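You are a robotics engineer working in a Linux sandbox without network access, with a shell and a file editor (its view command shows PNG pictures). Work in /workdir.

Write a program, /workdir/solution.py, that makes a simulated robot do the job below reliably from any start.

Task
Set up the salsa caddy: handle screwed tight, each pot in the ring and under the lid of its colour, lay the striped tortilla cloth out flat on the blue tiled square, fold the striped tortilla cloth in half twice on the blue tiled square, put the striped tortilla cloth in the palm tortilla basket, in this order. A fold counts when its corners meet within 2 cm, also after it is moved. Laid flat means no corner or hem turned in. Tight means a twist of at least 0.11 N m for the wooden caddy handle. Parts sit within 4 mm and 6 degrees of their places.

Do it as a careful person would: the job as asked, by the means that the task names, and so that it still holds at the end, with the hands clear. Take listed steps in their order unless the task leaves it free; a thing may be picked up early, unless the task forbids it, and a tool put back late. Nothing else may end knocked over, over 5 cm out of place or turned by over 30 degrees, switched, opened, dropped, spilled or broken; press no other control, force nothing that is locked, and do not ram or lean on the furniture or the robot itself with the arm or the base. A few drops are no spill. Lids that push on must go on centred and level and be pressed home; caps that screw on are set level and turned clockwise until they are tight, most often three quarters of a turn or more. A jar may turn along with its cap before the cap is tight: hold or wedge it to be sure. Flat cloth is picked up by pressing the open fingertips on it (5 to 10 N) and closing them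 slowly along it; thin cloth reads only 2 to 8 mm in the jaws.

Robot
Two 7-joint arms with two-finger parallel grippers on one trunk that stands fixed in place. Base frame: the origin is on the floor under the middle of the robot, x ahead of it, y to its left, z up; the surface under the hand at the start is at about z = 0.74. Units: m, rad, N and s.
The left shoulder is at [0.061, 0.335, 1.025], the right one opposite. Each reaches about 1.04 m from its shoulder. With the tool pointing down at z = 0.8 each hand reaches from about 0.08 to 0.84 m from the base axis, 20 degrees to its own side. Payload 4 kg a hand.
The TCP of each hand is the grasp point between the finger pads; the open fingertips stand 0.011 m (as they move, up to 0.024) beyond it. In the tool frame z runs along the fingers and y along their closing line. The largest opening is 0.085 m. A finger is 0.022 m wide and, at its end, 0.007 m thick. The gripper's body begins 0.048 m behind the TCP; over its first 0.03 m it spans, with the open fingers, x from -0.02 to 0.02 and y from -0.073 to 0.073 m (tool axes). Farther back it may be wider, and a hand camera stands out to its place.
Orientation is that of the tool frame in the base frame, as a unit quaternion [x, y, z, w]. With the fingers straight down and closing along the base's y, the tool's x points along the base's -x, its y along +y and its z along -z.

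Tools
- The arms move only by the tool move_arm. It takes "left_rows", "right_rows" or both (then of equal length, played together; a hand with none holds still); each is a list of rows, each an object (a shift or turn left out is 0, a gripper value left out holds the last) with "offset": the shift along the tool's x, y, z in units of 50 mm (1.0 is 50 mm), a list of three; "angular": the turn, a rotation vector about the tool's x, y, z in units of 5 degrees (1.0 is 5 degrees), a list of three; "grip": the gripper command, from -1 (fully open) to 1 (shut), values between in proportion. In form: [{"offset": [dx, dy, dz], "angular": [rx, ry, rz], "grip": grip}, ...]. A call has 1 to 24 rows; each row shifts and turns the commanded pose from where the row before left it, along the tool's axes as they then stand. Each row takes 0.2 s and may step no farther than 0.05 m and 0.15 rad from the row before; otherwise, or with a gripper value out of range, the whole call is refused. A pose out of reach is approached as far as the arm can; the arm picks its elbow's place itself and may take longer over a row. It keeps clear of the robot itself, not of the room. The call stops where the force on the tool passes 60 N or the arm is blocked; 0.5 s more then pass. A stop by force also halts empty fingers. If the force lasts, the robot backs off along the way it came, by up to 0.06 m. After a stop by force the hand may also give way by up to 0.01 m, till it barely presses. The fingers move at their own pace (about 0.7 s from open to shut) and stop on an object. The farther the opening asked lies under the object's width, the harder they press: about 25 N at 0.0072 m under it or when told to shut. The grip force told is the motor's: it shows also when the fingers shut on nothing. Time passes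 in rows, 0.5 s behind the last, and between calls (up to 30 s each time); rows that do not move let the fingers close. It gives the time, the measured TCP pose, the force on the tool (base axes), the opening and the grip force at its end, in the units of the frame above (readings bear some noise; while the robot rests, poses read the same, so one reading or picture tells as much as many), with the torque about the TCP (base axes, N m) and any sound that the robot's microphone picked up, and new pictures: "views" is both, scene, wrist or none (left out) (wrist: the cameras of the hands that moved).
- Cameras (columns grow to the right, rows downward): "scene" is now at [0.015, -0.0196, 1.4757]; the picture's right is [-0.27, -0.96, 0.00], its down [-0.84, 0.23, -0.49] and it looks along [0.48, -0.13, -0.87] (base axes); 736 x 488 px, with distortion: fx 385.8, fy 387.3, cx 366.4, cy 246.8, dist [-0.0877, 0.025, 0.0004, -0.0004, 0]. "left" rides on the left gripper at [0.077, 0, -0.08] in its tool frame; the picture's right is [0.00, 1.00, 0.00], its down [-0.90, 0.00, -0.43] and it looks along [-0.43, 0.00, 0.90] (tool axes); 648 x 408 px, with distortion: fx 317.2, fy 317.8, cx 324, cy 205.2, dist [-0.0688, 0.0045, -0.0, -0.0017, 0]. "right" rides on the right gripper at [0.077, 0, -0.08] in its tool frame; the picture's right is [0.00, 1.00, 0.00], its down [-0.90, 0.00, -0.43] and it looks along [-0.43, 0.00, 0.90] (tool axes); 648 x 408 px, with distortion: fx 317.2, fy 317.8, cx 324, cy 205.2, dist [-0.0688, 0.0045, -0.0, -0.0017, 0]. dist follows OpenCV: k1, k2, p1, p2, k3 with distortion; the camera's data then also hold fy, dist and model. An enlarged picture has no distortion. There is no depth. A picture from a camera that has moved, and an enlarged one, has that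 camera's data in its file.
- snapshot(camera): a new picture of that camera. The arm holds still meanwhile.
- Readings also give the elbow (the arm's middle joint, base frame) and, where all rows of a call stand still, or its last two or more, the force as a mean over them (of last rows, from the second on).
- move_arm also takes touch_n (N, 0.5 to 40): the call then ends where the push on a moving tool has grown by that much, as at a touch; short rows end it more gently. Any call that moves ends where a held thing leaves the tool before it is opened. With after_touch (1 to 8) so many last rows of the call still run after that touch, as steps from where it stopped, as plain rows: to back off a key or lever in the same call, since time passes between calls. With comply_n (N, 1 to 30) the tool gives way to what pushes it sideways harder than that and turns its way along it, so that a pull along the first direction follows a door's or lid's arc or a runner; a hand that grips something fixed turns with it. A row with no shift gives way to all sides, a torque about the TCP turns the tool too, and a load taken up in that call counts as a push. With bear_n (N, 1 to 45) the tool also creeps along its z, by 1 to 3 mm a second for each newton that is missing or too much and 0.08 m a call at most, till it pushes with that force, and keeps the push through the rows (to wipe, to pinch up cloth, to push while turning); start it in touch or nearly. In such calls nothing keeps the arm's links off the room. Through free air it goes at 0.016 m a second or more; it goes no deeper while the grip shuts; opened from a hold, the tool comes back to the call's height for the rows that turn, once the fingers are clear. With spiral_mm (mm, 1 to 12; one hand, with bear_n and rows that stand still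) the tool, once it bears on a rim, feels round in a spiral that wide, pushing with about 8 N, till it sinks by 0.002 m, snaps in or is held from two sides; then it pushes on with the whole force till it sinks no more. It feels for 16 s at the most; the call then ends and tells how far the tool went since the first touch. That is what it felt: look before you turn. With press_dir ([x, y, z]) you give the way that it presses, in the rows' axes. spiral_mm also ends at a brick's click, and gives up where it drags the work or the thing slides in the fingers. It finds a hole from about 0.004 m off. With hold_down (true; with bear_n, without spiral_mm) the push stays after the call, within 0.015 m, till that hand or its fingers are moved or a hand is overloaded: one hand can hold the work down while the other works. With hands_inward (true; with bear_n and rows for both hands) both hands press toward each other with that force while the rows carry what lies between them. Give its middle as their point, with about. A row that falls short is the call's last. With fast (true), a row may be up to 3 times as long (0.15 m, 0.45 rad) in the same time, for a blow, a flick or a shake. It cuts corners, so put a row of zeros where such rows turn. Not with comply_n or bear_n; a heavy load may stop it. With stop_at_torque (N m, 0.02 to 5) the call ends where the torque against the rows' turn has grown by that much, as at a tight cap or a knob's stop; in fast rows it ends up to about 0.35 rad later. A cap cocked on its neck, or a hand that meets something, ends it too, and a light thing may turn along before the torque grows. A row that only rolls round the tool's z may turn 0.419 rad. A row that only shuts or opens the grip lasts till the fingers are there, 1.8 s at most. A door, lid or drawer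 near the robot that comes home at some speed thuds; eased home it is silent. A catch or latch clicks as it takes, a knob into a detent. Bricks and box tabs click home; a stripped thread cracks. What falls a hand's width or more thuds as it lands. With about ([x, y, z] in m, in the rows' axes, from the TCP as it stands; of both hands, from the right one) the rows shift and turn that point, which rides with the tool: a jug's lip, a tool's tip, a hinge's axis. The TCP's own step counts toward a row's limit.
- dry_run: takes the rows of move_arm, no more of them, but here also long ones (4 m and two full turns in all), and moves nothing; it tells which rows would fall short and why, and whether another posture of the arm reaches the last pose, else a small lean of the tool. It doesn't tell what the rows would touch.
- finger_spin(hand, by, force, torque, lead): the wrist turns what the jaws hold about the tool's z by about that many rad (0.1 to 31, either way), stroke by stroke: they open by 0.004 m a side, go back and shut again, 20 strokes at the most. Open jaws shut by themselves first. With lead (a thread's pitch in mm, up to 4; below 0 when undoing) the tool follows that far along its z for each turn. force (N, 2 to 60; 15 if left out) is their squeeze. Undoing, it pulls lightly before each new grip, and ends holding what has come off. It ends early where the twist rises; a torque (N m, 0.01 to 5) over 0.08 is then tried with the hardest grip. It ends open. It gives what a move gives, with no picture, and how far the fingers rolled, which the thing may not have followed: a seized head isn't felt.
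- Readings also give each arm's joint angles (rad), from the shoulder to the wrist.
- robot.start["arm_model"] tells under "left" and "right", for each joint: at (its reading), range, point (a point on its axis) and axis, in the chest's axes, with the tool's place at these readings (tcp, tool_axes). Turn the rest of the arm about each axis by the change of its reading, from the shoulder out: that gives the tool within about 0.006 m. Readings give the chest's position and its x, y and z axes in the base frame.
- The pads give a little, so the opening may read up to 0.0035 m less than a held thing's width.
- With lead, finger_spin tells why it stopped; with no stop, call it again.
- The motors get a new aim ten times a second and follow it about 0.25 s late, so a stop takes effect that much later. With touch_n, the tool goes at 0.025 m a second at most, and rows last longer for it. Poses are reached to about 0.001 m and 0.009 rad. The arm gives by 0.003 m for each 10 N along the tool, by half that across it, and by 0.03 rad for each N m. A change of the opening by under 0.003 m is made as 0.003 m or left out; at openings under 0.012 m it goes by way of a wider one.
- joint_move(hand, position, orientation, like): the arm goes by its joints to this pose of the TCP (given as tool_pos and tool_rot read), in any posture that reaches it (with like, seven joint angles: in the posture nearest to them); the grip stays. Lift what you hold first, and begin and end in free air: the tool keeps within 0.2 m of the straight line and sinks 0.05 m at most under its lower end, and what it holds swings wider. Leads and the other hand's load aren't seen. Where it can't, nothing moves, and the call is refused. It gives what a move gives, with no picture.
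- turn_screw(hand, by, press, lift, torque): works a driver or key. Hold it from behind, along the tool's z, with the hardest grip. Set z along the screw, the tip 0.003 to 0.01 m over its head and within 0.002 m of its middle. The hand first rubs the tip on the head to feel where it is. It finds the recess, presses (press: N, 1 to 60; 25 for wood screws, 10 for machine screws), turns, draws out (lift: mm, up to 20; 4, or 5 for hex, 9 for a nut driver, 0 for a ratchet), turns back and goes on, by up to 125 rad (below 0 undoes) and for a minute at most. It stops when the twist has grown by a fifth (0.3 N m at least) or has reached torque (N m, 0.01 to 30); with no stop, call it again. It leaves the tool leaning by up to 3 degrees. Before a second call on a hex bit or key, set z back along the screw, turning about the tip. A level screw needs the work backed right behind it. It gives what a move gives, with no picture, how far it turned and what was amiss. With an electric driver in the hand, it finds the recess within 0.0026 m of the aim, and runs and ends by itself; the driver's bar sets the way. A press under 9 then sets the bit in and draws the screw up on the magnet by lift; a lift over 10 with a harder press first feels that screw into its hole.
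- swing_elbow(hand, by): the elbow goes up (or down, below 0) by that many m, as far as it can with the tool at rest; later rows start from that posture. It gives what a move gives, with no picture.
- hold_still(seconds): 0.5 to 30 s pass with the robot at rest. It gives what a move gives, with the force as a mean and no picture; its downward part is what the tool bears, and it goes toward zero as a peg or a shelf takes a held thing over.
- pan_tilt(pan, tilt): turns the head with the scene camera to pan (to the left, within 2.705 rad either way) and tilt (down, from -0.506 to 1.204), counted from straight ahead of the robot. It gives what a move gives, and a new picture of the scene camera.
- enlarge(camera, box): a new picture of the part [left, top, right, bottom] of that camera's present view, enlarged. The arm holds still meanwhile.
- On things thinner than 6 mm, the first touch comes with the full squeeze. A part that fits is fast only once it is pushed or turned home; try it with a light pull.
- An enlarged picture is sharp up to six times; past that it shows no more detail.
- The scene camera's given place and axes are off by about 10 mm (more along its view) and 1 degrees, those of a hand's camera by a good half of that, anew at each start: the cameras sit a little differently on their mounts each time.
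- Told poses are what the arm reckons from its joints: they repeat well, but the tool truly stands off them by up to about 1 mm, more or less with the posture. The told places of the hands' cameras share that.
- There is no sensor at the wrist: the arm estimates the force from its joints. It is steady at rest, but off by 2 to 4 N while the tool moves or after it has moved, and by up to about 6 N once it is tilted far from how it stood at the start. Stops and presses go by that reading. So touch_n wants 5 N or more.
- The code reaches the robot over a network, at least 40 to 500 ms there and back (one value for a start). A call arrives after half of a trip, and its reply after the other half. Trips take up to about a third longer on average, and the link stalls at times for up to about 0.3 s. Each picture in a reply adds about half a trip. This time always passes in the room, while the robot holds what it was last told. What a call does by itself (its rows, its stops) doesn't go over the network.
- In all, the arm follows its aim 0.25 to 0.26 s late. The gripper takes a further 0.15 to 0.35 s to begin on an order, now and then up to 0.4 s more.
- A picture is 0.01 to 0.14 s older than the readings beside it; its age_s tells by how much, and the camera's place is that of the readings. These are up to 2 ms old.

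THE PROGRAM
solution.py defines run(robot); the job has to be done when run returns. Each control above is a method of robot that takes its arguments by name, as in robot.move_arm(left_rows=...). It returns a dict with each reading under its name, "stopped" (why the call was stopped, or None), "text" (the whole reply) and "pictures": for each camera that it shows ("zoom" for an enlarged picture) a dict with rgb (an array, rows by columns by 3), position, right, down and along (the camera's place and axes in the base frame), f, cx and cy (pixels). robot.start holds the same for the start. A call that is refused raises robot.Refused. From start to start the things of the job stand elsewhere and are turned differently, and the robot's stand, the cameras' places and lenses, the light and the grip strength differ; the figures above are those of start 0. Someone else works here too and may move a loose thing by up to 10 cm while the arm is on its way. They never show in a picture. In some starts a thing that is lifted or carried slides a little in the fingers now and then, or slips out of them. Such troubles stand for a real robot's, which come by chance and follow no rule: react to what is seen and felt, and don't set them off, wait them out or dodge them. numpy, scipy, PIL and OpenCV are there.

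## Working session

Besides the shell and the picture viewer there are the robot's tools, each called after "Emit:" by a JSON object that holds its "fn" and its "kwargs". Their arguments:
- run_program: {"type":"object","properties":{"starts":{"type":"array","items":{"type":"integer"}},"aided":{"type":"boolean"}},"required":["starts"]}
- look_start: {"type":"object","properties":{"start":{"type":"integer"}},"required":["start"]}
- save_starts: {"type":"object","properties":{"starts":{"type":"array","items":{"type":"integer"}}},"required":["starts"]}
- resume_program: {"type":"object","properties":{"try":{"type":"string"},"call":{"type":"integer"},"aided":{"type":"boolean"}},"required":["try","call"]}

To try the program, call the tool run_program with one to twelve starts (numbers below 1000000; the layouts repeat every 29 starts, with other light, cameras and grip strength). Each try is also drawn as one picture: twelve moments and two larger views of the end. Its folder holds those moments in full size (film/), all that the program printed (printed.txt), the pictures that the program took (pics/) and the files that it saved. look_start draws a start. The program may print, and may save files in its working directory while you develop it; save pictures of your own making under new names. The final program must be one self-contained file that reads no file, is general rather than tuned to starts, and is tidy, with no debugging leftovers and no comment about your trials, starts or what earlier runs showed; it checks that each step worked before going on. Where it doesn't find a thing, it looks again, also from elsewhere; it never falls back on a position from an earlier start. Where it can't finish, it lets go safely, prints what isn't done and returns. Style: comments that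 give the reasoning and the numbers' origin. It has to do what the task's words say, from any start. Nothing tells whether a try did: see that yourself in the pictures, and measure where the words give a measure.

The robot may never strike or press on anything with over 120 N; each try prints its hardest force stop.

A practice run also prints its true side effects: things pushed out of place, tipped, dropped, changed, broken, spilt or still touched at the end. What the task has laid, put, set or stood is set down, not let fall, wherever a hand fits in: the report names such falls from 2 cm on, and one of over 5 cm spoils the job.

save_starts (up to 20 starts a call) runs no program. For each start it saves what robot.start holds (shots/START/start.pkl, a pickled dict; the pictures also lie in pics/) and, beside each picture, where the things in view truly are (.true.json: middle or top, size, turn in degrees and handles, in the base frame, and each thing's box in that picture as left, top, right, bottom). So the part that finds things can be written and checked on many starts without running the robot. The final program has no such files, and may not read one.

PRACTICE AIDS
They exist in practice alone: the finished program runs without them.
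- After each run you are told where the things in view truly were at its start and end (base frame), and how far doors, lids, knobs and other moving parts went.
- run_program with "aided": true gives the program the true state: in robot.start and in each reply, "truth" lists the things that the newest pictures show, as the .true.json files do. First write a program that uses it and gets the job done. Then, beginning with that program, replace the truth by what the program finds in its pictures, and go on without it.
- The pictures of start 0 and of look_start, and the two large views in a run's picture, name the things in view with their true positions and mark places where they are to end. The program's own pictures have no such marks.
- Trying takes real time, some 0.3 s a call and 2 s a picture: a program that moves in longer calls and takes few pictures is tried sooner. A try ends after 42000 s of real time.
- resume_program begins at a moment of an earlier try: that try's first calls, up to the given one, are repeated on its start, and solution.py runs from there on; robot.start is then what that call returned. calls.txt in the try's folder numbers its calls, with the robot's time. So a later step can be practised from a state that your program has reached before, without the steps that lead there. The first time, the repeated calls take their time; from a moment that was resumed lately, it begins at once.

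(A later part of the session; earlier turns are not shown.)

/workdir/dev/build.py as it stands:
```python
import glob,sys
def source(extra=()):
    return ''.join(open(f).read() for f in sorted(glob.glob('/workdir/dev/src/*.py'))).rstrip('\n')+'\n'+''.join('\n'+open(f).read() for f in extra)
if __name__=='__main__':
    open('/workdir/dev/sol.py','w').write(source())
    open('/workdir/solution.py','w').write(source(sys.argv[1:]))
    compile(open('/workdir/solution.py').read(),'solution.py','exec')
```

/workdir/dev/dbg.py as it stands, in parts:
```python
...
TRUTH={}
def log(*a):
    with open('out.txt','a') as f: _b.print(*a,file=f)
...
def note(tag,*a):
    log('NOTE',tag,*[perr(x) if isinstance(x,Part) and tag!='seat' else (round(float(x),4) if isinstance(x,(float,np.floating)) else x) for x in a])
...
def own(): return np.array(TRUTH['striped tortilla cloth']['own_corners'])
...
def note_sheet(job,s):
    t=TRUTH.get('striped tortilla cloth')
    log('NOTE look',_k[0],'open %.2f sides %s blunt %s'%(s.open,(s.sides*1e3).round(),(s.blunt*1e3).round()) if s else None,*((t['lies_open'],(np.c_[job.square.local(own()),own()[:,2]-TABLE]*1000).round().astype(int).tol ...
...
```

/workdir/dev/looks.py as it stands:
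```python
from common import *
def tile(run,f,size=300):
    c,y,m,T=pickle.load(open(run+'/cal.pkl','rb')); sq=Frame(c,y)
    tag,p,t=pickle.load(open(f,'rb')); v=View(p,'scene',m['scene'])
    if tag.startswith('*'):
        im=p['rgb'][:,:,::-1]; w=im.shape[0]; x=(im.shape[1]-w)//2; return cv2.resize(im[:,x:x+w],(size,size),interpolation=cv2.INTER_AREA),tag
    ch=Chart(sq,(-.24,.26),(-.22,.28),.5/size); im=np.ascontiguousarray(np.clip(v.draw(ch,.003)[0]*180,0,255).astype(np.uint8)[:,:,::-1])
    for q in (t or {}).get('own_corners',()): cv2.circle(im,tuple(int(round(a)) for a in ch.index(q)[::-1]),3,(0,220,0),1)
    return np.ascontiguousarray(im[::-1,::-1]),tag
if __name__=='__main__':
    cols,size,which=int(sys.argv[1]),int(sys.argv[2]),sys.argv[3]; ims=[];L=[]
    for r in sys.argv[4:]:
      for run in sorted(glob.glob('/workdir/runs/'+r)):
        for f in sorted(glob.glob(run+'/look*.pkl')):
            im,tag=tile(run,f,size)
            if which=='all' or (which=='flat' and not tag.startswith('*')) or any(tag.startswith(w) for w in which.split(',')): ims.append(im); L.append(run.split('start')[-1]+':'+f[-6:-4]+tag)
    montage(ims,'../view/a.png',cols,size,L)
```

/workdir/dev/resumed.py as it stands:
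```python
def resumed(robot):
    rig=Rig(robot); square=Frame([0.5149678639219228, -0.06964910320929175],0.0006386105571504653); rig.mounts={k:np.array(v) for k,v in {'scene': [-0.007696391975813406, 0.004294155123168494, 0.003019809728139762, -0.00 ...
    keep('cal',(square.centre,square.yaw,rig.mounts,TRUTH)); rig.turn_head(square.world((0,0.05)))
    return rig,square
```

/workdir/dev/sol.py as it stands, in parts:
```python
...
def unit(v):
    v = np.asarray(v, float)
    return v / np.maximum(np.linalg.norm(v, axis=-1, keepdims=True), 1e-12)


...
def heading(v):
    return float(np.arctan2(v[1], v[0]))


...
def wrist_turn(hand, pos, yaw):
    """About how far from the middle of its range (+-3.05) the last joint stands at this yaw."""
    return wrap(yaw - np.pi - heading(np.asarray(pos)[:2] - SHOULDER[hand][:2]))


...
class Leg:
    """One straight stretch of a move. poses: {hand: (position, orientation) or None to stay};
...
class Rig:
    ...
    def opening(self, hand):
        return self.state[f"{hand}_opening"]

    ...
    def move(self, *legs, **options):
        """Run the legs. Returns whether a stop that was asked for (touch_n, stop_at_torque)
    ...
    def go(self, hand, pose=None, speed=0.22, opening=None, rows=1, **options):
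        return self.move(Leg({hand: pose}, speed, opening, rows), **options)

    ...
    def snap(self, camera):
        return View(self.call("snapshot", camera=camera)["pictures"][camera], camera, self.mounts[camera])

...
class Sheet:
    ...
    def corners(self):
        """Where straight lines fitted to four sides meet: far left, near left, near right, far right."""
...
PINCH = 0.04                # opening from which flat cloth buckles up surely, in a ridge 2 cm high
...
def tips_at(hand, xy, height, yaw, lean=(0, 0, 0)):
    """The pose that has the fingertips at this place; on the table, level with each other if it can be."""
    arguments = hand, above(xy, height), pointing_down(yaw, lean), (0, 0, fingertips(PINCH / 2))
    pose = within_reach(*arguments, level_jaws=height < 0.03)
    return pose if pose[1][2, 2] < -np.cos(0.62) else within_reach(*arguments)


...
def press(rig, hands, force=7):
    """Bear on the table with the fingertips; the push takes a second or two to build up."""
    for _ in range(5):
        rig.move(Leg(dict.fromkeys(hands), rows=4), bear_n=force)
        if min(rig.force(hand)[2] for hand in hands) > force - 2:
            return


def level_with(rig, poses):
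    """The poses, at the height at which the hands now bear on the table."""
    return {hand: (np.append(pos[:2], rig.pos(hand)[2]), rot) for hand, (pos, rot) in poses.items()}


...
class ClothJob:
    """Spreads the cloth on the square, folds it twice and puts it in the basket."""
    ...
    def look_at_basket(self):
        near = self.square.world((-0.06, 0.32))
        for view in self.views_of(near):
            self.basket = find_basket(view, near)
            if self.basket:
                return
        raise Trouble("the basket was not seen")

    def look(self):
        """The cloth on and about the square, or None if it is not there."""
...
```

```bash
cd /workdir/dev && cat src/50_sheet.py; cat seq.py lk.py z12.py c0.py z7.py z10.py res.py resumed.py
```

```text
# ---------------------------------------------------------------- seeing the cloth

CLOTH = 0.295               # side of the cloth, measured as it lies flat
BASKET = 0.21               # outer side of the basket, whose corners are rounded by 0.03
BASKET_HEIGHT = 0.04


def fabric(rgb):
    """Masks of what has the cloth's colours, and of its magenta stripes alone. Ratios of the
    colours are used, since shadows leave them much as they are."""
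    red, green, blue = np.log(np.moveaxis(cv2.GaussianBlur(rgb, (0, 0), 0.8), -1, 0) + 0.02)
    warmth, pink = red - blue, (red + blue) / 2 - green     # warmth: tiles under -0.2, cloth 0.15, wood 0.58
    striped = (pink > 0.08) & (warmth > 0.12) & (blue > green - 0.05) & (blue - green > 0.6 * pink - 0.15)
    return striped | ((warmth > -0.06) & (warmth < 0.35) & (np.abs(pink) < 0.1)), striped & (pink > 0.35)


def fabric_on_weave(rgb):
    """The same in the basket, which tints the cloth; its weave has only a third as much blue as red."""
    stripes = fabric(rgb)[1]
    return grown(stripes, 1) | (rgb[..., 2] > 0.5 * rgb[..., 0] + 0.02), stripes


def ramp(value, bad, good):
    """A mark that goes from 0 at `bad` to 1 at `good`."""
    return np.clip((value - bad) / (good - bad), 0, 1)


class Block:
    """Something that stands on the table: a square with rounded corners, or a cylinder.
    Of a hollow one only the wall is in the way."""

    def __init__(self, frame, width, radius, height, hollow=False):
        self.frame, self.radius, self.height, self.hollow = frame, radius, height, hollow
        self.straight = width / 2 - radius

    def outside(self, points):
        """How far points lie outside its outline; below 0 within."""
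        past = np.abs(self.frame.local(points)) - self.straight
        return np.linalg.norm(np.maximum(past, 0), axis=-1) + np.minimum(past.max(axis=-1), 0) - self.radius

    def clearance(self, balls):
        """The least gap to any of the balls (x, y, z, radius)."""
        beside = np.abs(self.outside(balls)) if self.hollow else np.maximum(self.outside(balls), 0)
        return np.min(np.hypot(beside, np.maximum(balls[:, 2] - TABLE - self.height, 0)) - balls[:, 3])

    def silhouette(self, view, chart, height):
        """1 where it covers a chart that is drawn at that height."""
        rim = self.frame.world(np.sign(OUTWARD) * self.straight + OUTWARD * self.radius)
        rays = np.concatenate([above(rim, 0.005), above(rim, self.height)]) - view.pos
        points = view.pos + rays * (TABLE + height - view.pos[2]) / rays[:, 2:]
        hull = cv2.convexHull(np.int32(chart.index(points)[:, ::-1] * 16))
        return cv2.fillConvexPoly(np.zeros(chart.xy.shape[:2], np.float32), hull, 1, shift=4)


def basket_at(frame):
    return Block(frame, BASKET, 0.03, BASKET_HEIGHT, hollow=True)


def find_basket(view, near):
    """The basket within 0.13 m of `near`: its opening, as a step up in yellow, is matched at every turn."""
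    chart, small = (Chart(Frame(near), (-half, half), (-half, half), 0.002) for half in (0.289, 0.159))
    red, green, blue = np.log(np.moveaxis(cv2.GaussianBlur(view.draw(chart, BASKET_HEIGHT)[0], (0, 0), 1), -1, 0) + 0.01)
    yellow = np.clip(2 * green - red - blue, 0.12, 0.45)        # wood 0.1 to 0.25, the weave 0.3 and more
    found = []
    for yaw in np.radians(np.arange(-44, 46, 2)):
        basket = basket_at(Frame(near, yaw))
        # The outer walls count for neither side, since they take on the colour of what they face.
        within, around = (area * (1 - cv2.GaussianBlur(area, (0, 0), 4)) for area in
                          (np.float32(basket.outside(small.xy) < -0.004), 1 - basket.silhouette(view, small, BASKET_HEIGHT)))
        _, best, _, place = cv2.minMaxLoc(cv2.matchTemplate(yellow, within / within.sum() - around / around.sum(), cv2.TM_CCORR))
        found.append((best, Frame(chart.point(place[::-1]) - small.origin, yaw)))
    contrast, frame = max(found, key=lambda entry: entry[0])
    note("basket", contrast, frame.centre, frame.yaw)
    return basket_at(frame) if contrast > 0.08 else None


def find_stripes(view, chart, height):
    """Points of the largest cluster of the cloth's stripes. Nothing else in the room is magenta,
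    whereas the floor beyond the table's edge has much the cloth's hue."""
    rgb, seen = view.draw(chart, height)
    stripes = opened(fabric(rgb)[1] & seen, 1)
    points = chart.xy[stripes & main_blob(grown(stripes, round(0.04 / chart.cell)), stripes)]
    return points if len(points) * chart.cell ** 2 > 3e-4 else None


class Tip:
    """A corner of the cloth's outline, with the directions of the two edges that leave it."""

    def __init__(self, sheet, index):
        self.index, self.point = index, sheet.along(index)
        self.edges = unit([sheet.along(index + 45 * way) - sheet.along(index + 6 * way) for way in (1, -1)])
        self.inward = unit(self.edges.sum(axis=0))
        self.angle = np.arccos(np.clip(self.edges[0] @ self.edges[1], -1, 1))
        # A true corner of the cloth is square, and has one stripe, which runs along one of its edges.
        # That stripe is 11 mm wide, and begins 18 mm from one hem and 30 mm from the opposite one.
        steps = np.arange(0.006, 0.056, 0.002)
        patch = self.point + steps[:, None, None] * self.edges[0] + steps[:, None] * self.edges[1]
        stripes = sheet.chart.read(sheet.stripes, patch)
        band = (steps > 0.013) & (steps < 0.047)
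        match = max(ndimage.maximum_filter1d(side[band], 5, axis=0).mean(axis=1).max() - 4 * side[~band].mean()
                    for side in (stripes, stripes.T))
        self.true = ramp(match, 0.4, 0.9) * ramp(abs(self.angle - np.pi / 2), 0.65, 0.25)


class Sheet:
    """The cloth as one view shows it on a chart. What the `hidden` blocks cover is left out,
    since the caddy's stone and its white pot have the cloth's hue."""

    def __init__(self, view, chart, hidden=(), height=0.003, masks=fabric):
        self.chart = chart
        rgb, seen = view.draw(chart, height)
        for block in hidden:
            seen &= block.silhouette(view, chart, height) == 0
        mask, stripes = masks(rgb)
        mask = main_blob(opened(closed(mask & seen, 1), round(0.004 / chart.cell)), stripes)
        self.mask = ndimage.binary_fill_holes(mask)
        self.stripes = stripes & self.mask
        if self.stripes.sum() * chart.cell ** 2 < 2e-4:
            raise Trouble("the cloth was not seen")
        self.open = self.mask.sum() * (chart.cell / CLOTH) ** 2     # the share of it that lies open
        self.centre = chart.xy[self.mask].mean(axis=0)
        self.depth = ndimage.distance_transform_edt(self.mask) * chart.cell
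        edge = ndimage.gaussian_filter1d(chart.point(outline(self.mask)), 1.5, axis=0, mode="wrap")
        length = np.concatenate([[0], np.cumsum(np.linalg.norm(np.diff(edge, axis=0), axis=1))])
        self.edge = np.stack([np.interp(np.arange(0, length[-1], 0.001), length, values) for values in edge.T], axis=1)

    def along(self, millimetres):
        """Points of the outline, which runs anticlockwise."""
        return self.edge[millimetres % len(self.edge)]

    def farthest(self, direction):
        return Tip(self, np.argmax(self.edge @ direction))

    def tips(self):
        ahead, behind = (np.roll(self.edge, shift, axis=0) - self.edge for shift in (-25, 25))
        angle = np.angle((behind @ [1, 1j]) / (ahead @ [1, 1j])) % (2 * np.pi)
        sharpest = (angle == ndimage.minimum_filter1d(angle, 45, mode="wrap")) & (angle < 2.65)
        return [Tip(self, index) for index in np.flatnonzero(sharpest)]

    def hem(self):
        """How much each point of the outline looks like a hem: stripes run along a hem or square
        to it, while a chance fold cuts them at any angle. Angles times four make the two alike."""
        down, across = np.gradient(cv2.GaussianBlur(np.float32(self.stripes), (0, 0), 1.5))
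        slope = (down + 1j * across) * np.exp(1j * self.chart.frame.yaw) * (self.depth > 0.006)
        grain, weight = (ndimage.gaussian_filter(layer, 0.015 / self.chart.cell)
                         for layer in (slope ** 4, np.abs(slope) ** 4))
        grain /= weight + 1e-7
        tangent = unit(np.roll(self.edge, -12, axis=0) - np.roll(self.edge, 12, axis=0)) @ [1, 1j]
        rows, cols = np.round(self.chart.index(self.edge)).astype(int).T
        return np.real(grain[rows, cols] / tangent ** 4)

    def corners(self):
        """Where straight lines fitted to four sides meet: far left, near left, near right, far right."""
        frame, size = bounding_box(self.edge, self.chart.frame.yaw)
        local = frame.local(self.edge)
        side = np.argmin(np.hstack([size / 2 - local, size / 2 + local]), axis=1)
        lines = []
        for number in range(4):
            dx, dy, x, y = cv2.fitLine(np.float32(self.edge[side == number] * 1000), cv2.DIST_L1, 0, 0.01, 0.001)[:, 0]
            lines.append(np.cross([x / 1000, y / 1000, 1], [dx, dy, 0]))
        meets = np.cross(lines, np.roll(lines, -1, axis=0))
        return meets[:, :2] / (meets[:, 2:] + 1e-9)

    @property
    def sides(self):
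        """Lengths of the left, near, right and far side."""
        return np.linalg.norm(self.corners - np.roll(self.corners, -1, axis=0), axis=1)

    def ends(self):
        """The points of the outline that lie nearest to the corners."""
        return self.edge[np.linalg.norm(self.corners[:, None] - self.edge, axis=-1).argmin(axis=1)]

    @property
    def blunt(self):
        """How far the outline stays short of each corner: 0.004 at a whole one, more at one turned in."""
        return np.linalg.norm(self.corners - self.ends, axis=1)

    def handholds(self):
        """Pairs of places to hang the cloth up by, each with a mark and the direction in which the
        rest of the cloth lies. Best is a whole hem with its two corners. Hung by part of a hem, the
        cloth comes down with the next hem in the open, and two corners are neighbours two times in three."""
        for first, second in itertools.permutations(self.tips, 2):
            length = (second.index - first.index) % len(self.edge)
            chord = dist(first.point, second.point)
            if not 0.115 < chord < 1.1 * CLOTH:
                continue
            hem = ramp(np.roll(self.hem, -first.index)[12:length - 12].mean(), 0.0, 0.75)
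            hem *= ramp(chord * 1000 / length, 0.8, 0.94)
            mark = hem * min(chord / CLOTH, 1) + 0.25 * (first.true + second.true)
            along = unit(second.point - first.point)
            inward = toward(heading(along) + np.pi / 2)
            # Whole corners are pinched so far in that the hem itself stays out of the jaws.
            places = [first.point + 0.018 * along + 0.03 * inward, second.point - 0.018 * along + 0.03 * inward]
            if hem < 0.3 or chord < 0.85 * CLOTH or self.chart.read(self.depth, places).min() < 0.012:
                # Where a hem ends in a fold, a second layer lies under its last part.
                places = [tip.point + 0.023 * tip.inward if hem < 0.3 or tip.true > 0.5 else
                          self.along(tip.index + way * round(np.interp(tip.angle, (1.7, 2.1), (18, 28)))) + 0.016 * inward
                          for tip, way in ((first, 1), (second, -1))]
            yield mark, places, inward if hem > 0.3 else self.centre - np.mean(places, axis=0)


import sys,glob,re
for r in sys.argv[1:]:
  for run in sorted(glob.glob('/workdir/runs/'+r),key=lambda p:(p.split('_start')[0],int(p.split('start')[-1]))):
    o=[]
    for l in open(run+'/out.txt'):
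        w=l.split()
        if l.startswith('NOTE look'): o.append('\n   ' [:0]+'| %s:%s'%(w[2],w[4] if w[3]=='open' else '-'))
        elif l.startswith('NOTE hold'): o.append('H%.1f%s'%(float(w[2]),'+' if float(w[-2])>0 else '-'))
        elif l.startswith('NOTE stretched'): o.append('s%s%d'%(w[2][0],float(w[3])*1e3))
        elif l.startswith('NOTE trail'): o.append('T')
        elif l.startswith('NOTE smooth'): o.append('S')
        elif l.startswith('NOTE act'): o.append(' '.join(w[2:]))
        elif l.startswith('NOTE DONE'): o.append('DONE')
        elif l.startswith('PRINT') or re.match(r'^\w*\.?\w*(Error|Trouble|Slipped)',l) or l.startswith(('Trouble','Slipped')): o.append('['+l.strip().replace('PRINT ','').replace('flatten: ','')[:60]+']')
    print(run.split('/')[-1],' '.join(o))
"""lk.py COLS SIZE RUNPREFIX start:look,look ..."""
from looks import *
import re
def pinches(run):
    out={};k=0;last=''
    for l in open(run+'/out.txt'):
        if l.startswith('NOTE look'): k=int(l.split()[2])
        if l.startswith('  #'): last=l
        if l.startswith('NOTE pinch'): out.setdefault(k,[]).extend((eval(p),float(o)) for p,o in re.findall(r'p=(\[.*?\]).*? o=([-\d.e]+)',last))
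    return out
cols,size=int(sys.argv[1]),int(sys.argv[2]); ims=[];L=[]
for a in sys.argv[4:]:
    s,ks=a.split(':'); run=f'/workdir/runs/{sys.argv[3]}_start{s}' if sys.argv[3]!='-' else glob.glob(f'/workdir/runs/{s}*')[0]; P=pinches(run)
    c,y,m,T=pickle.load(open(run+'/cal.pkl','rb')); sq=Frame(c,y)
    if '-' in ks: ks=','.join(map(str,range(int(ks.split('-')[0]),int(ks.split('-')[1])+1)))
    for k in ks.split(','):
        if not os.path.exists(f'{run}/look{int(k):02d}.pkl'): continue
        tag,p,t=pickle.load(open(f'{run}/look{int(k):02d}.pkl','rb'))
        if tag=='*': ims.append(tile(run,f'{run}/look{int(k):02d}.pkl',size)[0]); L.append(f'{s}:{k}'); continue
        v=View(p,'scene',m['scene']); ch=Chart(sq,(-.19,.19),(-.19,.19),.38/size)
        im=np.ascontiguousarray(np.clip(v.draw(ch,.003)[0]*170,0,255).astype(np.uint8)[:size,:size,::-1][::-1,::-1])
        px=lambda q:tuple(size-1-int(round(a)) for a in ch.index(q)[::-1])
        for i,q in enumerate(t['own_corners'] if t else ()):
            col=(0,160,0) if q[2]<.7425 else (255,0,0); cv2.circle(im,px(q),2,col,1); cv2.putText(im,'ABCD'[i],px(q),0,.45,col,1)
        for q,o in P.get(int(k),()): cv2.drawMarker(im,px(q),(0,0,0),cv2.MARKER_CROSS,10,1)
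        ims.append(im); L.append(f"{s}:{k} {t['lies_open'] if t else ''} "+' '.join('%.1f'%(o*1e3) for q,o in P.get(int(k),())))
montage(ims,'../view/a.png',cols,size,L)
def run(robot):
    rig,sq=resumed(robot)
    try:
        c=ClothJob(rig,sq,np.array(TRUTH['stone caddy base']['centre'][:2]))
        s=c.look(); c.look_at_basket(); note_sheet(c,s)
        for kind,a,b,force in OPS:
            n=np.argmax(s.blunt); corner,d=s.corners[n],s.blunt[n]; u=unit(s.centre-corner)
            if d<.008: break
            anchor=corner+.3*u
            P=[corner+(k*d+m)*u for k,m in (a,b)]
            routes=[[station(*[p,anchor][::o]) for p in P] for o in (1,-1)]
            pair,end=max(((Pair(rig,c.blocks,r),r[1]) for r in routes if abs(r[0][2])<1.9),key=lambda p:p[0].margin)
            pair.come_down(GAP)
            if kind=='slide': pair.slide(end,force)
            else:
                press(rig,HANDS,5); h=min(HANDS,key=lambda h:dist(rig.pos(h),corner)); pos,rot=pair.stand(end)[1][h]
                z=rig.pos(h)[2]+force/1e3
                rig.move(Leg({h:rig.shifted(h,force/1e3*UP)}),Leg({h:(np.append(pos[:2],z),rot)},.04)); pair.place=end
            if WATCH:
                for hgt,op in ((.004,None),(.04,None),(.1,None),(.1,.06)):
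                    if hgt>.004: pair.glide([altered(pair.place,height=hgt)],.2,op)
                    [rig.call('enlarge',camera=h,box=[174,130,474,408]) for h in HANDS]
            pair.leave(); s=c.look(); note_sheet(c,s)
    except Exception: log(_tb.format_exc())
YAWS=[np.pi*k for k in (1.75,1.25,.75,.3)]
def run(robot):
    rig=Rig(robot)
    try:
        sq=persist(find_workplace,rig); keep('cal',(sq.centre,sq.yaw,rig.mounts,TRUTH))
        c=ClothJob(rig,sq,np.array(TRUTH['stone caddy base']['centre'][:2]))
        c.do(); log('NOTE DONE')
    except Exception: log(_tb.format_exc())
    o=own(); log('END',TRUTH['striped tortilla cloth'],np.linalg.norm(o[:,None]-o,axis=2).max())
def run(robot):
    rig,sq=resumed(robot)
    try:
        c=ClothJob(rig,sq,np.array(TRUTH['stone caddy base']['centre'][:2]))
        c.do(); log('NOTE DONE')
    except Exception: log(_tb.format_exc())
    o=own(); log('END',TRUTH['striped tortilla cloth'],np.linalg.norm(o[:,None]-o,axis=2).max())
ROUNDS=5
"""python3 res.py RUN : writes resumed.py with that run's calibration"""
import sys,pickle,glob,numpy as np
run='/workdir/runs/'+sys.argv[1]
c,y,m,T=pickle.load(open(run+'/cal.pkl','rb'))
open('/workdir/dev/resumed.py','w').write(f'''def resumed(robot):
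    rig=Rig(robot); square=Frame({c.tolist()},{y}); rig.mounts={{k:np.array(v) for k,v in { {k:v.tolist() for k,v in m.items()} }.items()}}
    keep('cal',(square.centre,square.yaw,rig.mounts,TRUTH)); rig.turn_head(square.world((0,0.05)))
    return rig,square
''')
def resumed(robot):
    rig=Rig(robot); square=Frame([0.5149678639219228, -0.06964910320929175],0.0006386105571504653); rig.mounts={k:np.array(v) for k,v in {'scene': [-0.007696391975813406, 0.004294155123168494, 0.003019809728139762, -0.007826899943258083, 1.199265952890181e-05, 0.0009947058258742492, 1.2868653563015625e-05, -7.645446273751261e-05, 4.932871328251107e-05], 'left': [0.0028861723976410327, -0.003982753223378084, -0.0005679552218161515, 0.0024827963413485603, -0.006071709446154429, 0.000979733497280725, 0.0003542463735400781, 0.00010530749747925129, -0.00011229301468030868], 'right': [-0.0025426513237435653, 0.0024355269661197314, 0.0018810698658555853, 0.001215816801305079, 0.004468360753341302, 0.012807736054777833, -0.0003672722902596603, -2.8831290342212192e-05, 4.043427275162315e-05]}.items()}
    keep('cal',(square.centre,square.yaw,rig.mounts,TRUTH)); rig.turn_head(square.world((0,0.05)))
    return rig,square
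```

```bash
cd /workdir/dev && ls /workdir/runs | tail -80 | tr '\n' ' '; python3 seq.py '02[0-9]*' 2>/dev/null | head -80; python3 seq.py '0[345][0-9]*' 2>/dev/null | head -120
```

```text
015_start17 015_start18 015_start24 015_start37 015_start43 015_start45 015_start46 015_start47 015_start53 015_start8 016_start24 017_start24 018_start24 019_start14 019_start16 019_start17 019_start18 019_start24 019_start37 019_start43 019_start45 019_start46 019_start47 019_start53 019_start8 020_start47 021_start47 022_start47 023_start47 024_start47 025_start47 026_start47 027_start47 028_start60 028_start63 028_start65 028_start66 028_start67 028_start72 028_start73 028_start74 028_start76 028_start82 028_start85 028_start86 029_start85 030_start85 031_start85 032_start85 033_start85 034_start85 035_start85 036_start85 037_start85 038_start85 039_start85 040_start85 041_start85 042_start85 043_start85 044_start85 045_start85 046_start85 047_start85 048_start85 049_start85 050_start66 050_start73 050_start82 050_start85 050_start86 051_start86 052_start85 053_start85 054_start86 055_start67 056_start76 057_start76 058_start76 059_start76 020_start47 | 1:0.93 | 2:0.89
021_start47 | 1:0.93
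022_start47 | 1:0.93
023_start47 | 1:0.93 | 2:0.97 | 3:0.90 | 4:0.89
024_start47 | 1:0.93 | 2:0.94
025_start47 | 1:0.93
026_start47 | 1:0.93 S3:29 | 2:0.96 S2:14x S1:13 | 3:0.98 | 4:0.50
027_start47 | 1:0.93 S3:29 | 2:0.96 S2:16x S1:14 | 3:0.98 S0:11 [stopped in row 2 (left hand): the force on the tool passed i] | 4:0.98 | 5:0.49 | 6:0.26 | 7:0.11 | 8:0.22
028_start60 CADDY@589 | 1:- | 2:0.25 T | 3:0.23 T | 4:0.23 H0.7- sT187 | 5:0.37 H1.1+ sF258 | 6:0.89 S2:43x S3:24 | 7:0.92 S1:19 | 8:0.96 S0:11 | 9:0.97 H1.5+ | 10:0.97 S1:16 | 11:0.99 S3:9 | 12:0.98 S0:10 | 13:0.98 S2:11x | 14:0.49 | 15:0.27 | 16:- | 17:0.25 DONE END 9
028_start63 [place: the red pot did not go into its seat] CADDY@672 | 1:0.03 | 2:0.24 H0.5- sF263 | 3:0.31 H0.6+ sT147 | 4:0.54 H0.6+ sT184 | 5:0.67 H1.3+ sT217 | 6:0.88 S2:43 | 7:0.88 S3:38 | 8:0.91 S1:14 | 9:0.95 S0:9 | 10:0.96 H1.5- | 11:0.91 S2:41 | 12:0.97 S0:11 | 13:0.97 H1.5- | 14:0.94 S2:33 [a pose was out of reach] | 15:0.94 S1:12 | 16:0.96 S3:15 | 17:0.97 S0:10 | 18:0.97 H1.5- | 19:0.96 S2:13 | 20:0.96 S0:13 | 21:0.97 H1.6+ | 22:0.97 S1:14 END 419
028_start65 CADDY@632 | 1:- | 2:0.29 H0.6- sT113 | 3:0.39 H0.4+ sT245 | 4:0.47 H1.1- sT243 | 5:0.91 S0:30 | 6:0.93 S2:40 | 7:0.94 S1:33 | 8:0.93 S3:12x H1.5+ | 9:0.92 S2:48 | 10:0.96 S0:12 | 11:0.97 S3:9 | 12:0.97 | 13:0.50 | 14:0.27 | 15:0.26 | 16:0.09 | 17:0.26 DONE END 27
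028_start66 [place: the white pot did not go into its seat] [place: stopped in row 1 (right hand): the held thing left th] [place: the white pot did not go into its seat] [place: the white pot did not go into its seat] [Not done: white pot, red lid, green lid, white lid, cloth] DONE END 192
028_start67 [place: stopped in row 12 (right hand): the held thing left t] CADDY@592 | 1:0.03 | 2:0.26 H0.5- sT168 | 3:0.53 H1.1+ sT232 | 4:0.88 S3:53 | 5:0.92 S2:18 | 6:0.93 S0:13 | 7:0.95 S1:15 | 8:0.96 H1.5+ | 9:0.94 S2:46 | 10:0.97 S0:13 | 11:0.97 S1:9 | 12:0.98 S3:9 | 13:0.98 H1.5+ | 14:0.99 S1:16 | 15:0.99 S0:11 | 16:0.99 H1.7+ | 17:0.99 S1:16 | 18:0.99 S0:11 | 19:0.98 S2:10 | 20:0.98 H1.5+ | 21:0.98 S2:17 | 22:0.98 S1:16 END 421
028_start72 [place: the red pot did not go into its seat] CADDY@739 | 1:0.02 | 2:0.34 H0.7- sT122 | 3:0.66 H1.2+ sT238 | 4:0.92 S2:41x S0:28 | 5:0.96 S3:12 | 6:0.98 S1:9 | 7:0.99 | 8:0.50 | 9:0.26 | 10:0.26 | 11:0.06 | 12:0.26 DONE END 20
028_start73 [place: the white pot did not go into its seat] CADDY@744 | 1:0.01 | 2:0.28 H0.6- sT103 | 3:0.52 H1.4+ sT233 | 4:0.75 H1.4+ sT217 | 5:0.82 H1.5+ sF257 | 6:0.90 S2:37 | 7:0.96 S0:25 | 8:0.98 S3:11 | 9:0.98 | 10:0.49 | 11:0.27 | 12:- | 13:0.25 DONE END 4
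028_start74 [place: the red pot did not go into its seat] [place: the red pot did not go into its seat] [place: the red pot did not go into its seat] [place: the red pot did not go into its seat] [Not done: red pot, green pot, white pot, red lid, green lid,] DONE END 124
028_start76 CADDY@733 | 1:- | 2:0.40 T | 3:0.49 H1.1+ sT200 | 4:0.78 H1.2- sF261 | 5:0.97 H1.5- | 6:0.97 H1.4- | 7:0.97 H1.5- | 8:0.97 H1.5- | 9:0.97 H1.6- | 10:0.97 H1.5- | 11:0.97 H1.5- | 12:0.97 H1.5- | 13:0.97 H1.5- | 14:0.98 H1.6- | 15:0.97 H1.4+ | 16:0.78 H1.5- | 17:0.97 H1.5- | 18:0.97 H1.5- | 19:0.97 H1.5+ sT243 | 20:0.97 H1.7+ | 21:0.97 H1.5+ | 22:0.97 H1.8+ END 405
028_start82 [place: a pose was out of reach] [place: the jaws read 0.064 m, not the width of the green pot] [place: the jaws read 0.064 m, not the width of the green pot] [place: a pose was out of reach] [Not done: green pot, white pot, red lid, green lid, white li] DONE END 162
028_start85 CADDY@696 | 1:- | 2:0.31 H0.5- sT167 | 3:0.49 H1.3+ sT240 | 4:0.87 S0:40 [a pose was out of reach] | 5:0.87 S1:35 | 6:0.95 S2:15x S3:15 | 7:0.96 H1.5+ [a pinch got no cloth] | 8:0.93 S1:28 | 9:0.97 S2:12x S3:11 | 10:0.98 H1.6+ | 11:0.98 S1:14 | 12:0.98 | 13:0.50 | 14:0.27 | 15:0.09 | 16:0.26 DONE END 5
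028_start86 [mount_handle: the handle was not seen standing] [mount_handle: the handle was not seen standing] [place: the handle was not seen standing] [place: the handle was not seen standing] [place: the red lid is not seen in its place] [place: the base is no longer where it was seen] [place: the base's three rings were not seen] [place: the base's three rings were not seen] [place: the base's three rings were not seen] [place: the base's three rings were not seen] [Not done: white lid, cloth] DONE END 150
029_start85 
030_start85 
031_start85 
032_start85 
033_start85 
034_start85 
035_start85 [place: the red lid is not seen in its place] [place: stopped in row 12 (right hand): the held thing left t]
036_start85 
037_start85 
038_start85 
039_start85 
040_start85 
041_start85 
042_start85 
043_start85 
044_start85 
045_start85 
046_start85 
047_start85 
048_start85 
049_start85 
050_start66 [place: a pose was out of reach] [place: a pose was out of reach] [place: a pose was out of reach]
050_start73 [place: stopped in row 7 (right hand): the held thing left th] [place: the white lid is no longer where it was seen]
050_start82 [place: the green pot did not go into its seat] [place: the green pot is no longer where it was seen] [place: the green pot is no longer where it was seen]
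050_start85 
050_start86 
051_start86 
052_start85 
053_start85 
054_start86 
055_start67 | 1:0.98 | 2:0.97 | 3:0.97
056_start76 | 1:0.97 | 2:- [AttributeError: 'NoneType' object has no attribute 'blunt']
057_start76 | 1:0.97 | 2:0.88
058_start76 | 1:0.97 | 2:- [AttributeError: 'NoneType' object has no attribute 'blunt']
059_start76 
```

```bash
cd /workdir/runs && grep -h "NOTE look\|NOTE pinch\|NOTE lifted\|NOTE stretched" 028_start73/out.txt | cut -c1-230; grep -h "NOTE look\|NOTE pinch\|NOTE lifted\|NOTE stretched" 028_start76/out.txt | head -20| cut -c1-230; python3 -c "import mujoco" 
```

```text
NOTE look 1 open 0.01 sides [  98. 1202. 1277.   35.] blunt [   3.    2. 1204.    2.] 0.25 [[322, 318, 10], [261, 379, 6], [145, 361, 4], [198, 250, 5]]
NOTE pinch [0.0024] [15.6]
NOTE look 2 open 0.28 sides [170. 208. 142. 121.] blunt [ 4. 27.  3. 15.] 0.27 [[-35, 15, 8], [-38, 25, 1], [39, 182, 12], [58, -5, 9]]
NOTE pinch [0.0109, 0.0024] [17.4, 7.2]
NOTE lifted [0.0092, 0.0024]
NOTE stretched True 0.1033 [0.0092, 0.0024]
NOTE look 3 open 0.52 sides [281. 187. 219. 180.] blunt [10. 15.  7.  0.] 0.54 [[98, -39, 1], [-97, -110, 1], [-139, 73, 6], [139, 28, 2]]
NOTE pinch [0.002, 0.0017] [29.9, 29.9]
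NOTE lifted [0.002, 0.0017]
NOTE stretched True 0.2338 [0.002, 0.0017]
NOTE look 4 open 0.75 sides [236. 271. 258. 270.] blunt [ 1.  2. 10.  2.] 0.76 [[-134, -133, 1], [-91, 135, 6], [145, 151, 1], [110, -132, 1]]
NOTE pinch [0.002, 0.002] [19.2, 22.4]
NOTE lifted [0.002, 0.002]
NOTE stretched True 0.2175 [0.002, 0.002]
NOTE look 5 open 0.82 sides [270. 239. 296. 265.] blunt [ 1. 10. 11.  7.] 0.83 [[143, -133, 1], [-147, -112, 7], [-101, 159, 1], [151, 128, 1]]
NOTE pinch [0.002, 0.002] [22.5, 30.2]
NOTE lifted [0.002, 0.002]
NOTE stretched False 0.2571 [0.002, 0.002]
NOTE look 6 open 0.90 sides [272. 290. 265. 291.] blunt [5. 7. 5. 3.] 0.92 [[144, 145, 1], [153, -150, 1], [-108, -169, 6], [-127, 126, 1]]
NOTE look 7 open 0.96 sides [280. 291. 294. 290.] blunt [3. 9. 3. 4.] 0.97 [[146, 140, 1], [166, -152, 3], [-124, -172, 4], [-131, 124, 1]]
NOTE look 8 open 0.98 sides [292. 293. 290. 286.] blunt [1. 4. 3. 3.] 0.99 [[147, 151, 1], [146, -142, 2], [-142, -150, 3], [-145, 149, 1]]
NOTE look 9 open 0.98 sides [290. 291. 288. 291.] blunt [3. 5. 3. 1.] 0.98 [[149, 153, 1], [149, -143, 2], [-140, -146, 3], [-140, 151, 1]]
NOTE pinch [0.002, 0.0024] [16.7, 5.3]
NOTE lifted [0.002, 0.0024]
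NOTE look 10 open 0.49 sides [292. 145. 298. 142.] blunt [2. 4. 5. 0.] 0.51 [[147, 71, 2], [148, 68, 1], [-148, 70, 1], [-143, 74, 3]]
NOTE pinch [0.0037, 0.0024] [22.1, 29.9]
NOTE lifted [0.0031, 0.0024]
NOTE look 11 open 0.27 sides [155. 149. 154. 146.] blunt [2. 6. 7. 4.] 0.26 [[-61, 75, 1], [-73, 66, 1], [-77, 73, 1], [-73, 73, 4]]
NOTE pinch [0.0037, 0.0027] [30.2, 30.1]
NOTE lifted [0.0037, 0.0024]
NOTE look 12 None 0.26 [[-154, 391, 6], [-154, 391, 7], [-157, 393, 8], [-155, 390, 10]]
NOTE look 13 open 0.25 sides [146. 147. 145. 144.] blunt [2. 1. 2. 4.] 0.26 [[-154, 391, 6], [-154, 391, 7], [-157, 393, 8], [-155, 390, 10]]
NOTE look 1 None 0.21 [[258, 318, 1], [250, 401, 4], [184, 418, 26], [232, 363, 30]]
NOTE pinch [0.0092] [23.6]
NOTE look 2 open 0.40 sides [147. 245. 199. 199.] blunt [33. 27. 26. 15.] 0.4 [[106, -8, 2], [-63, 69, 1], [128, 106, 26], [143, 40, 2]]
NOTE pinch [0.002] [10.7]
NOTE look 3 open 0.49 sides [312. 237. 283. 178.] blunt [66.  6. 99. 10.] 0.48 [[27, -2, 1], [116, 101, 19], [-125, 72, 9], [-132, -61, 1]]
NOTE pinch [0.002, 0.0067] [23.8, 12.1]
NOTE lifted [0.002, 0.002]
NOTE stretched True 0.2001 [0.002, 0.002]
NOTE look 4 open 0.78 sides [244. 238. 296. 283.] blunt [ 6.  5.  9. 26.] 0.79 [[-172, -124, 2], [82, -127, 17], [145, 121, 1], [-73, 125, 1]]
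NOTE pinch [0.002, 0.002] [23.9, 23.2]
NOTE lifted [0.002, 0.002]
NOTE stretched False 0.2611 [0.002, 0.002]
NOTE look 5 open 0.97 sides [289. 295. 290. 286.] blunt [ 5.  3.  3. 28.] 0.98 [[-144, -145, 1], [110, -101, 18], [147, 151, 1], [-144, 153, 1]]
NOTE pinch [0.0025, 0.002] [5.1, 23.9]
NOTE lifted [0.0025, 0.002]
NOTE look 6 open 0.97 sides [288. 296. 290. 287.] blunt [ 4.  4.  3. 29.] 0.97 [[-144, -147, 1], [111, -105, 18], [149, 147, 1], [-142, 151, 1]]
NOTE pinch [0.0025, 0.0025] [3.2, 4.8]
NOTE lifted [0.0025, 0.0025]
NOTE look 7 open 0.97 sides [288. 297. 290. 286.] blunt [ 4.  3.  5. 28.] 0.97 [[-144, -147, 1], [111, -104, 18], [148, 148, 1], [-143, 151, 1]]
NOTE pinch [0.002, 0.002] [23.9, 23.6]
```

```bash
cd /workdir/dev && python3 lk.py 6 260 028 76:2-7 67:2-13 && cat /workdir/runs/056_start76/out.txt | cut -c1-330 | head -30
```

```text
  #1 pan_tilt t=917.8 real=1386 {'pan': -0.0381398610700943, 'tilt': 0.9625135947920714}  
  #2 move_arm t=918.9 real=1387  l[1] p=[0.4602, 0.3389, 1.0498] F=[0.5, -2.8, 0.0] Mz=0.03 o=0.04 g=0.0 q7=0.051 e=[0.1562, 0.3302, 1.435] r[1] p=[0.4605, -0.4224, 1.0506] F=[-0.5, 0.5, 0.6] Mz=-0.1 o=0.04 g=0.2 q7=0.246 e=[0.1619, -0.354, 1.432]  
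  #3 enlarge scene
  #4 enlarge scene
NOTE basket 0.1348 [0.4488 0.2383] -0.0698
NOTE look 1 open 0.97 sides [287. 295. 290. 287.] blunt [ 5.  3.  3. 28.] 0.98 [[-144, -145, 1], [110, -101, 18], [147, 151, 1], [-144, 153, 1]]
NOTE pair [ 0.5498 -0.0981  0.8007  0.2149  0.004 ] (3.141592653589793, 0) 0.0145
  #5 move_arm t=926.4 real=1398  l[24] p=[0.4742, -0.0235, 0.7806] F=[1.8, -2.4, -0.2] Mz=0.15 o=0.0045 g=0.0 q7=-0.058 e=[0.3209, 0.1511, 1.3019] r[24] p=[0.6247, -0.1728, 0.7777] F=[-0.6, 0.7, 0.0] Mz=0.07 o=0.0055 g=0.1 q7=-0.946 e=[0.3801, -0.2219, 1.2762]  
  #6 move_arm t=927.5 real=1402  l[1] p=[0.4739, -0.0239, 0.7694] F=[0.5, -3.5, 0.0] Mz=0.0 o=0.0045 g=0.2 q7=-0.061 e=[0.3249, 0.148, 1.2959] r[1] p=[0.6247, -0.1725, 0.7666] F=[-0.4, 0.9, 1.3] Mz=-0.04 o=0.0055 g=0.1 q7=-0.944 e=[0.3841, -0.221, 1.27]  
  #7 move_arm t=929.1 real=1410 {'bear_n': 8} l[4] p=[0.4749, -0.0246, 0.7653] F=[-1.2, -3.6, 8.5] Mz=0.08 o=0.0045 g=0.0 q7=-0.059 e=[0.3258, 0.1468, 1.294] r[4] p=[0.6257, -0.1725, 0.7659] F=[-2.3, -1.9, 7.9] Mz=-0.04 o=0.0055 g=0.0 q7=-0.946 e=[0.3841, -0.221, 1.27]  
  #8 move_arm t=930.6 real=1418 {'bear_n': 8} l[4] p=[0.4747, -0.0246, 0.7653] F=[0.3, -4.3, 6.7] Mz=0.08 o=0.0045 g=0.1 q7=-0.061 e=[0.3258, 0.1468, 1.294] r[4] p=[0.6257, -0.1725, 0.7659] F=[-2.3, -1.9, 8.0] Mz=-0.04 o=0.0055 g=0.1 q7=-0.946 e=[0.3841, -0.221, 1.27]  
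  #9 move_arm t=932.6 real=1428 {'bear_n': 8} l[6] p=[0.4749, -0.0252, 0.7655] F=[3.4, -6.0, 6.2] Mz=0.05 o=0.0045 g=0.1 q7=-0.065 e=[0.325, 0.1468, 1.2951] r[6] p=[0.6528, -0.1959, 0.7664] F=[-6.1, 5.1, 7.6] Mz=-0.02 o=0.0053 g=0.2 q7=-0.983 e=[0.3789, -0.206, 1.2691]  
  #10 move_arm t=934.5 real=1437  l[2] p=[0.4697, -0.0206, 0.7978] F=[2.9, -3.2, 0.2] Mz=0.0 o=0.0045 g=0.3 q7=-0.052 e=[0.3159, 0.1561, 1.3099] r[2] p=[0.6572, -0.2056, 0.7995] F=[0.6, -0.4, -0.2] Mz=-0.07 o=0.0055 g=0.0 q7=-0.993 e=[0.3681, -0.2069, 1.2839]  
  #11 move_arm t=936.7 real=1446  l[7] p=[0.4729, -0.0228, 0.924] F=[1.8, -3.4, -1.7] Mz=0.07 o=0.0045 g=0.0 q7=-0.028 e=[0.275, 0.189, 1.3581] r[7] p=[0.657, -0.2019, 0.9235] F=[0.3, -0.6, -0.1] Mz=0.0 o=0.0055 g=0.0 q7=-0.955 e=[0.338, -0.2311, 1.324]  
  #12 move_arm t=937.9 real=1450  l[2] p=[0.4719, -0.0231, 0.9648] F=[2.9, -3.7, -0.6] Mz=0.05 o=0.0045 g=0.1 q7=-0.023 e=[0.2648, 0.196, 1.3669] r[2] p=[0.658, -0.2038, 0.9637] F=[1.2, 0.9, -0.6] Mz=-0.02 o=0.0055 g=0.1 q7=-0.901 e=[0.351, -0.252, 1.3189]  
  #13 move_arm t=941.2 real=1465  l[9] p=[0.4619, 0.3381, 1.0495] F=[0.8, -1.9, -0.1] Mz=-0.02 o=0.0045 g=0.0 q7=0.049 e=[0.1581, 0.3321, 1.434] r[9] p=[0.4602, -0.4217, 1.0494] F=[-0.3, 0.1, 0.4] Mz=-0.03 o=0.0045 g=0.0 q7=0.257 e=[0.162, -0.3533, 1.4319]  
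  #14 enlarge scene
NOTE look 2 None 0.31 [[-83, 698, -739], [58, 610, -725], [-71, 480, -739], [-136, 617, -739]]
Traceback (most recent call last):
  File "solution.py", line 1825, in run
    n=np.argmax(s.blunt); corner,d=s.corners[n],s.blunt[n]; u=unit(s.centre-corner)
                ^^^^^^^
AttributeError: 'NoneType' object has no attribute 'blunt'
```

View /workdir/view/a.png

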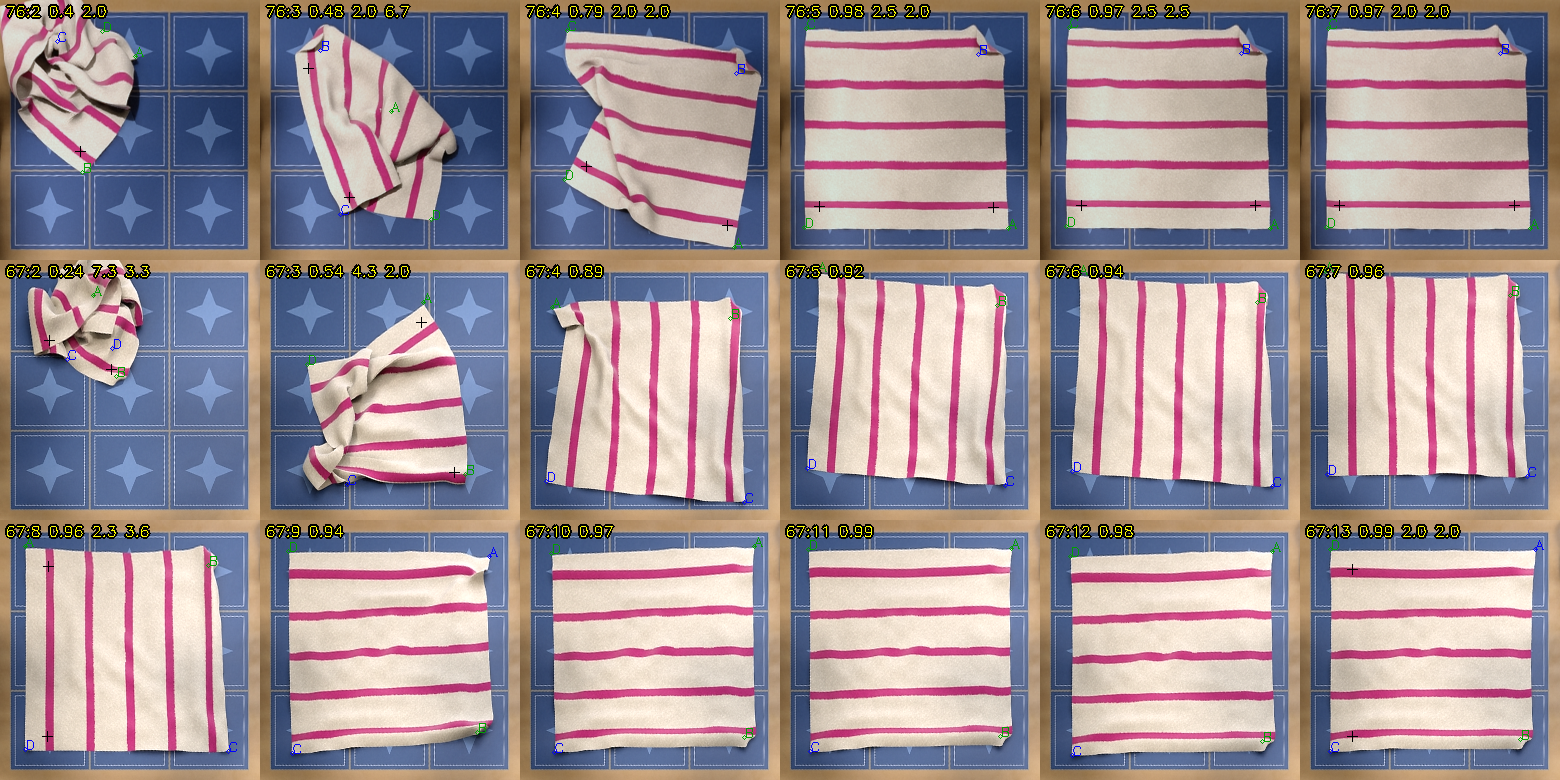

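```bash
cd /workdir/dev && cat > z14.py <<'EOF'
NIP=[0]
def pinch(rig, goals, force=7):
    hands = list(goals)
    press(rig, hands, force)
    goals = level_with(rig, goals)
    for _ in range(3):
        width = max(rig.opening(hand) for hand in hands)
        try:
            rig.move(Leg(goals, opening=(width, NIP[0]), rows=max(1,(width-NIP[0]) / 0.0041 - 0.5)), Leg(dict.fromkeys(hands), rows=2), bear_n=force)
            break
        except Slipped: log('slipped')
    note("pinch", NIP[0],[rig.opening(hand) for hand in hands], [rig.state[hand + "_finger_force"] for hand in hands])
    return True
def check_hold(rig,hands):
    rig.snap('scene'); note('hold?',[rig.opening(hand) for hand in hands], [rig.state[hand + "_finger_force"] for hand in hands],(own()[:,2]*1e3-740).round())
def run(robot):
    rig,sq=resumed(robot)
    try:
        c=ClothJob(rig,sq,np.array(TRUTH['stone caddy base']['centre'][:2]))
        s=c.look(); c.look_at_basket(); note_sheet(c,s)
        for nip in NIPS:
            NIP[0]=nip
            n=1; corner=s.corners[n]; u=unit(s.centre-corner); xy=corner+.03*u; yaw=heading(u)+np.pi/2
            yaw=min((yaw,yaw+np.pi),key=lambda a:abs(wrist_turn('left',xy,a))); hand='left'
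            rig.move(Leg({hand: tips_at(hand, xy, 0.17, yaw)}, opening=PINCH), Leg({hand: tips_at(hand, xy, 0.014, yaw)}, 0.12))
            pinch(rig,{hand: tips_at(hand, xy, 0, yaw)})
            rig.go(hand,tips_at(hand,xy+.03*u,.09,yaw),.15); check_hold(rig,[hand])
            rig.go(hand,tips_at(hand,xy+.12*u,.2,yaw),.15); check_hold(rig,[hand])
            rig.move(Leg({hand:tips_at(hand,xy+.03*u,.09,yaw)},.15),Leg({hand:tips_at(hand,xy,.008,yaw)},.1)); check_hold(rig,[hand])
            rig.move(Leg({hand: None}, opening=PINCH, rows=4), Leg({hand: tips_at(hand, xy, 0.2, yaw)}, 0.15))
            s2=c.look(); note_sheet(c,s2)
            if s2.open>.85: s=s2
            else: break
    except Exception: log(_tb.format_exc())
NIPS=[.005,.004,.0033,.0027]
EOF
python3 build.py dbg.py resumed.py z14.py
```

```text
(no output)
```

Emit:
{"fn": "resume_program", "kwargs": {"try": "028_start76", "call": 402, "aided": true}}

```text
start 76: the program ran to its end; ended at 935 s after 10 calls; force stops 0; side effects: none; picture: runs/060_start76/film.png
truly, at the start (base frame, m): stone caddy base middle [0.658, -0.358, 0.756], turned 92.0 degrees; red salsa pot middle [0.455, -0.256, 0.765], turned -4.0 degrees; red pot lid middle [0.373, -0.584, 0.761], turned -153.0 degrees; green salsa pot middle [0.499, -0.383, 0.769], turned 38.0 degrees; green pot lid middle [0.346, -0.379, 0.763], turned 87.0 degrees; white cream pot middle [0.395, -0.47, 0.769], turned -126.0 degrees; white pot lid middle [0.37, -0.291, 0.763], turned 167.0 degrees; wooden caddy handle middle [0.455, -0.545, 0.81], turned -90.0 degrees; striped tortilla cloth middle [0.707, 0.329, 0.756], its own corners [[0.773, 0.249, 0.741], [0.765, 0.332, 0.744], [0.699, 0.348, 0.766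], [0.747, 0.293, 0.77]], 21% lying open; blue tiled square top [0.515, -0.07, 0.74], turned 90.0 degrees; tortilla basket top [0.446, 0.239, 0.745], turned -95.0 degrees; purple prep board middle [0.425, -0.425, 0.744], turned -90.0 degrees; palm tortilla basket middle [0.446, 0.239, 0.76], turned -95.0 degrees
truly, at the end (base frame, m): stone caddy base middle [0.65, -0.379, 0.756], turned 92.0 degrees; red salsa pot middle [0.586, -0.381, 0.779], turned -49.0 degrees; red pot lid middle [0.586, -0.382, 0.809], turned -148.0 degrees; green salsa pot middle [0.683, -0.433, 0.779], turned 26.0 degrees; green pot lid middle [0.683, -0.432, 0.809], turned 91.0 degrees; white cream pot middle [0.68, -0.322, 0.779], turned -105.0 degrees; white pot lid middle [0.679, -0.321, 0.809], turned 160.0 degrees; wooden caddy handle middle [0.65, -0.379, 0.82], turned -60.0 degrees; striped tortilla cloth middle [0.503, -0.051, 0.742], its own corners [[0.358, -0.202, 0.741], [0.611, -0.158, 0.758], [0.649, 0.093, 0.741], [0.385, 0.064, 0.74]], 96% lying open; blue tiled square top [0.515, -0.07, 0.74], turned 90.0 degrees; tortilla basket top [0.446, 0.239, 0.745], turned -95.0 degrees; palm tortilla basket middle [0.446, 0.239, 0.76], turned -95.0 degrees; purple prep board middle [0.425, -0.425, 0.744], turned -90.0 degrees
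```

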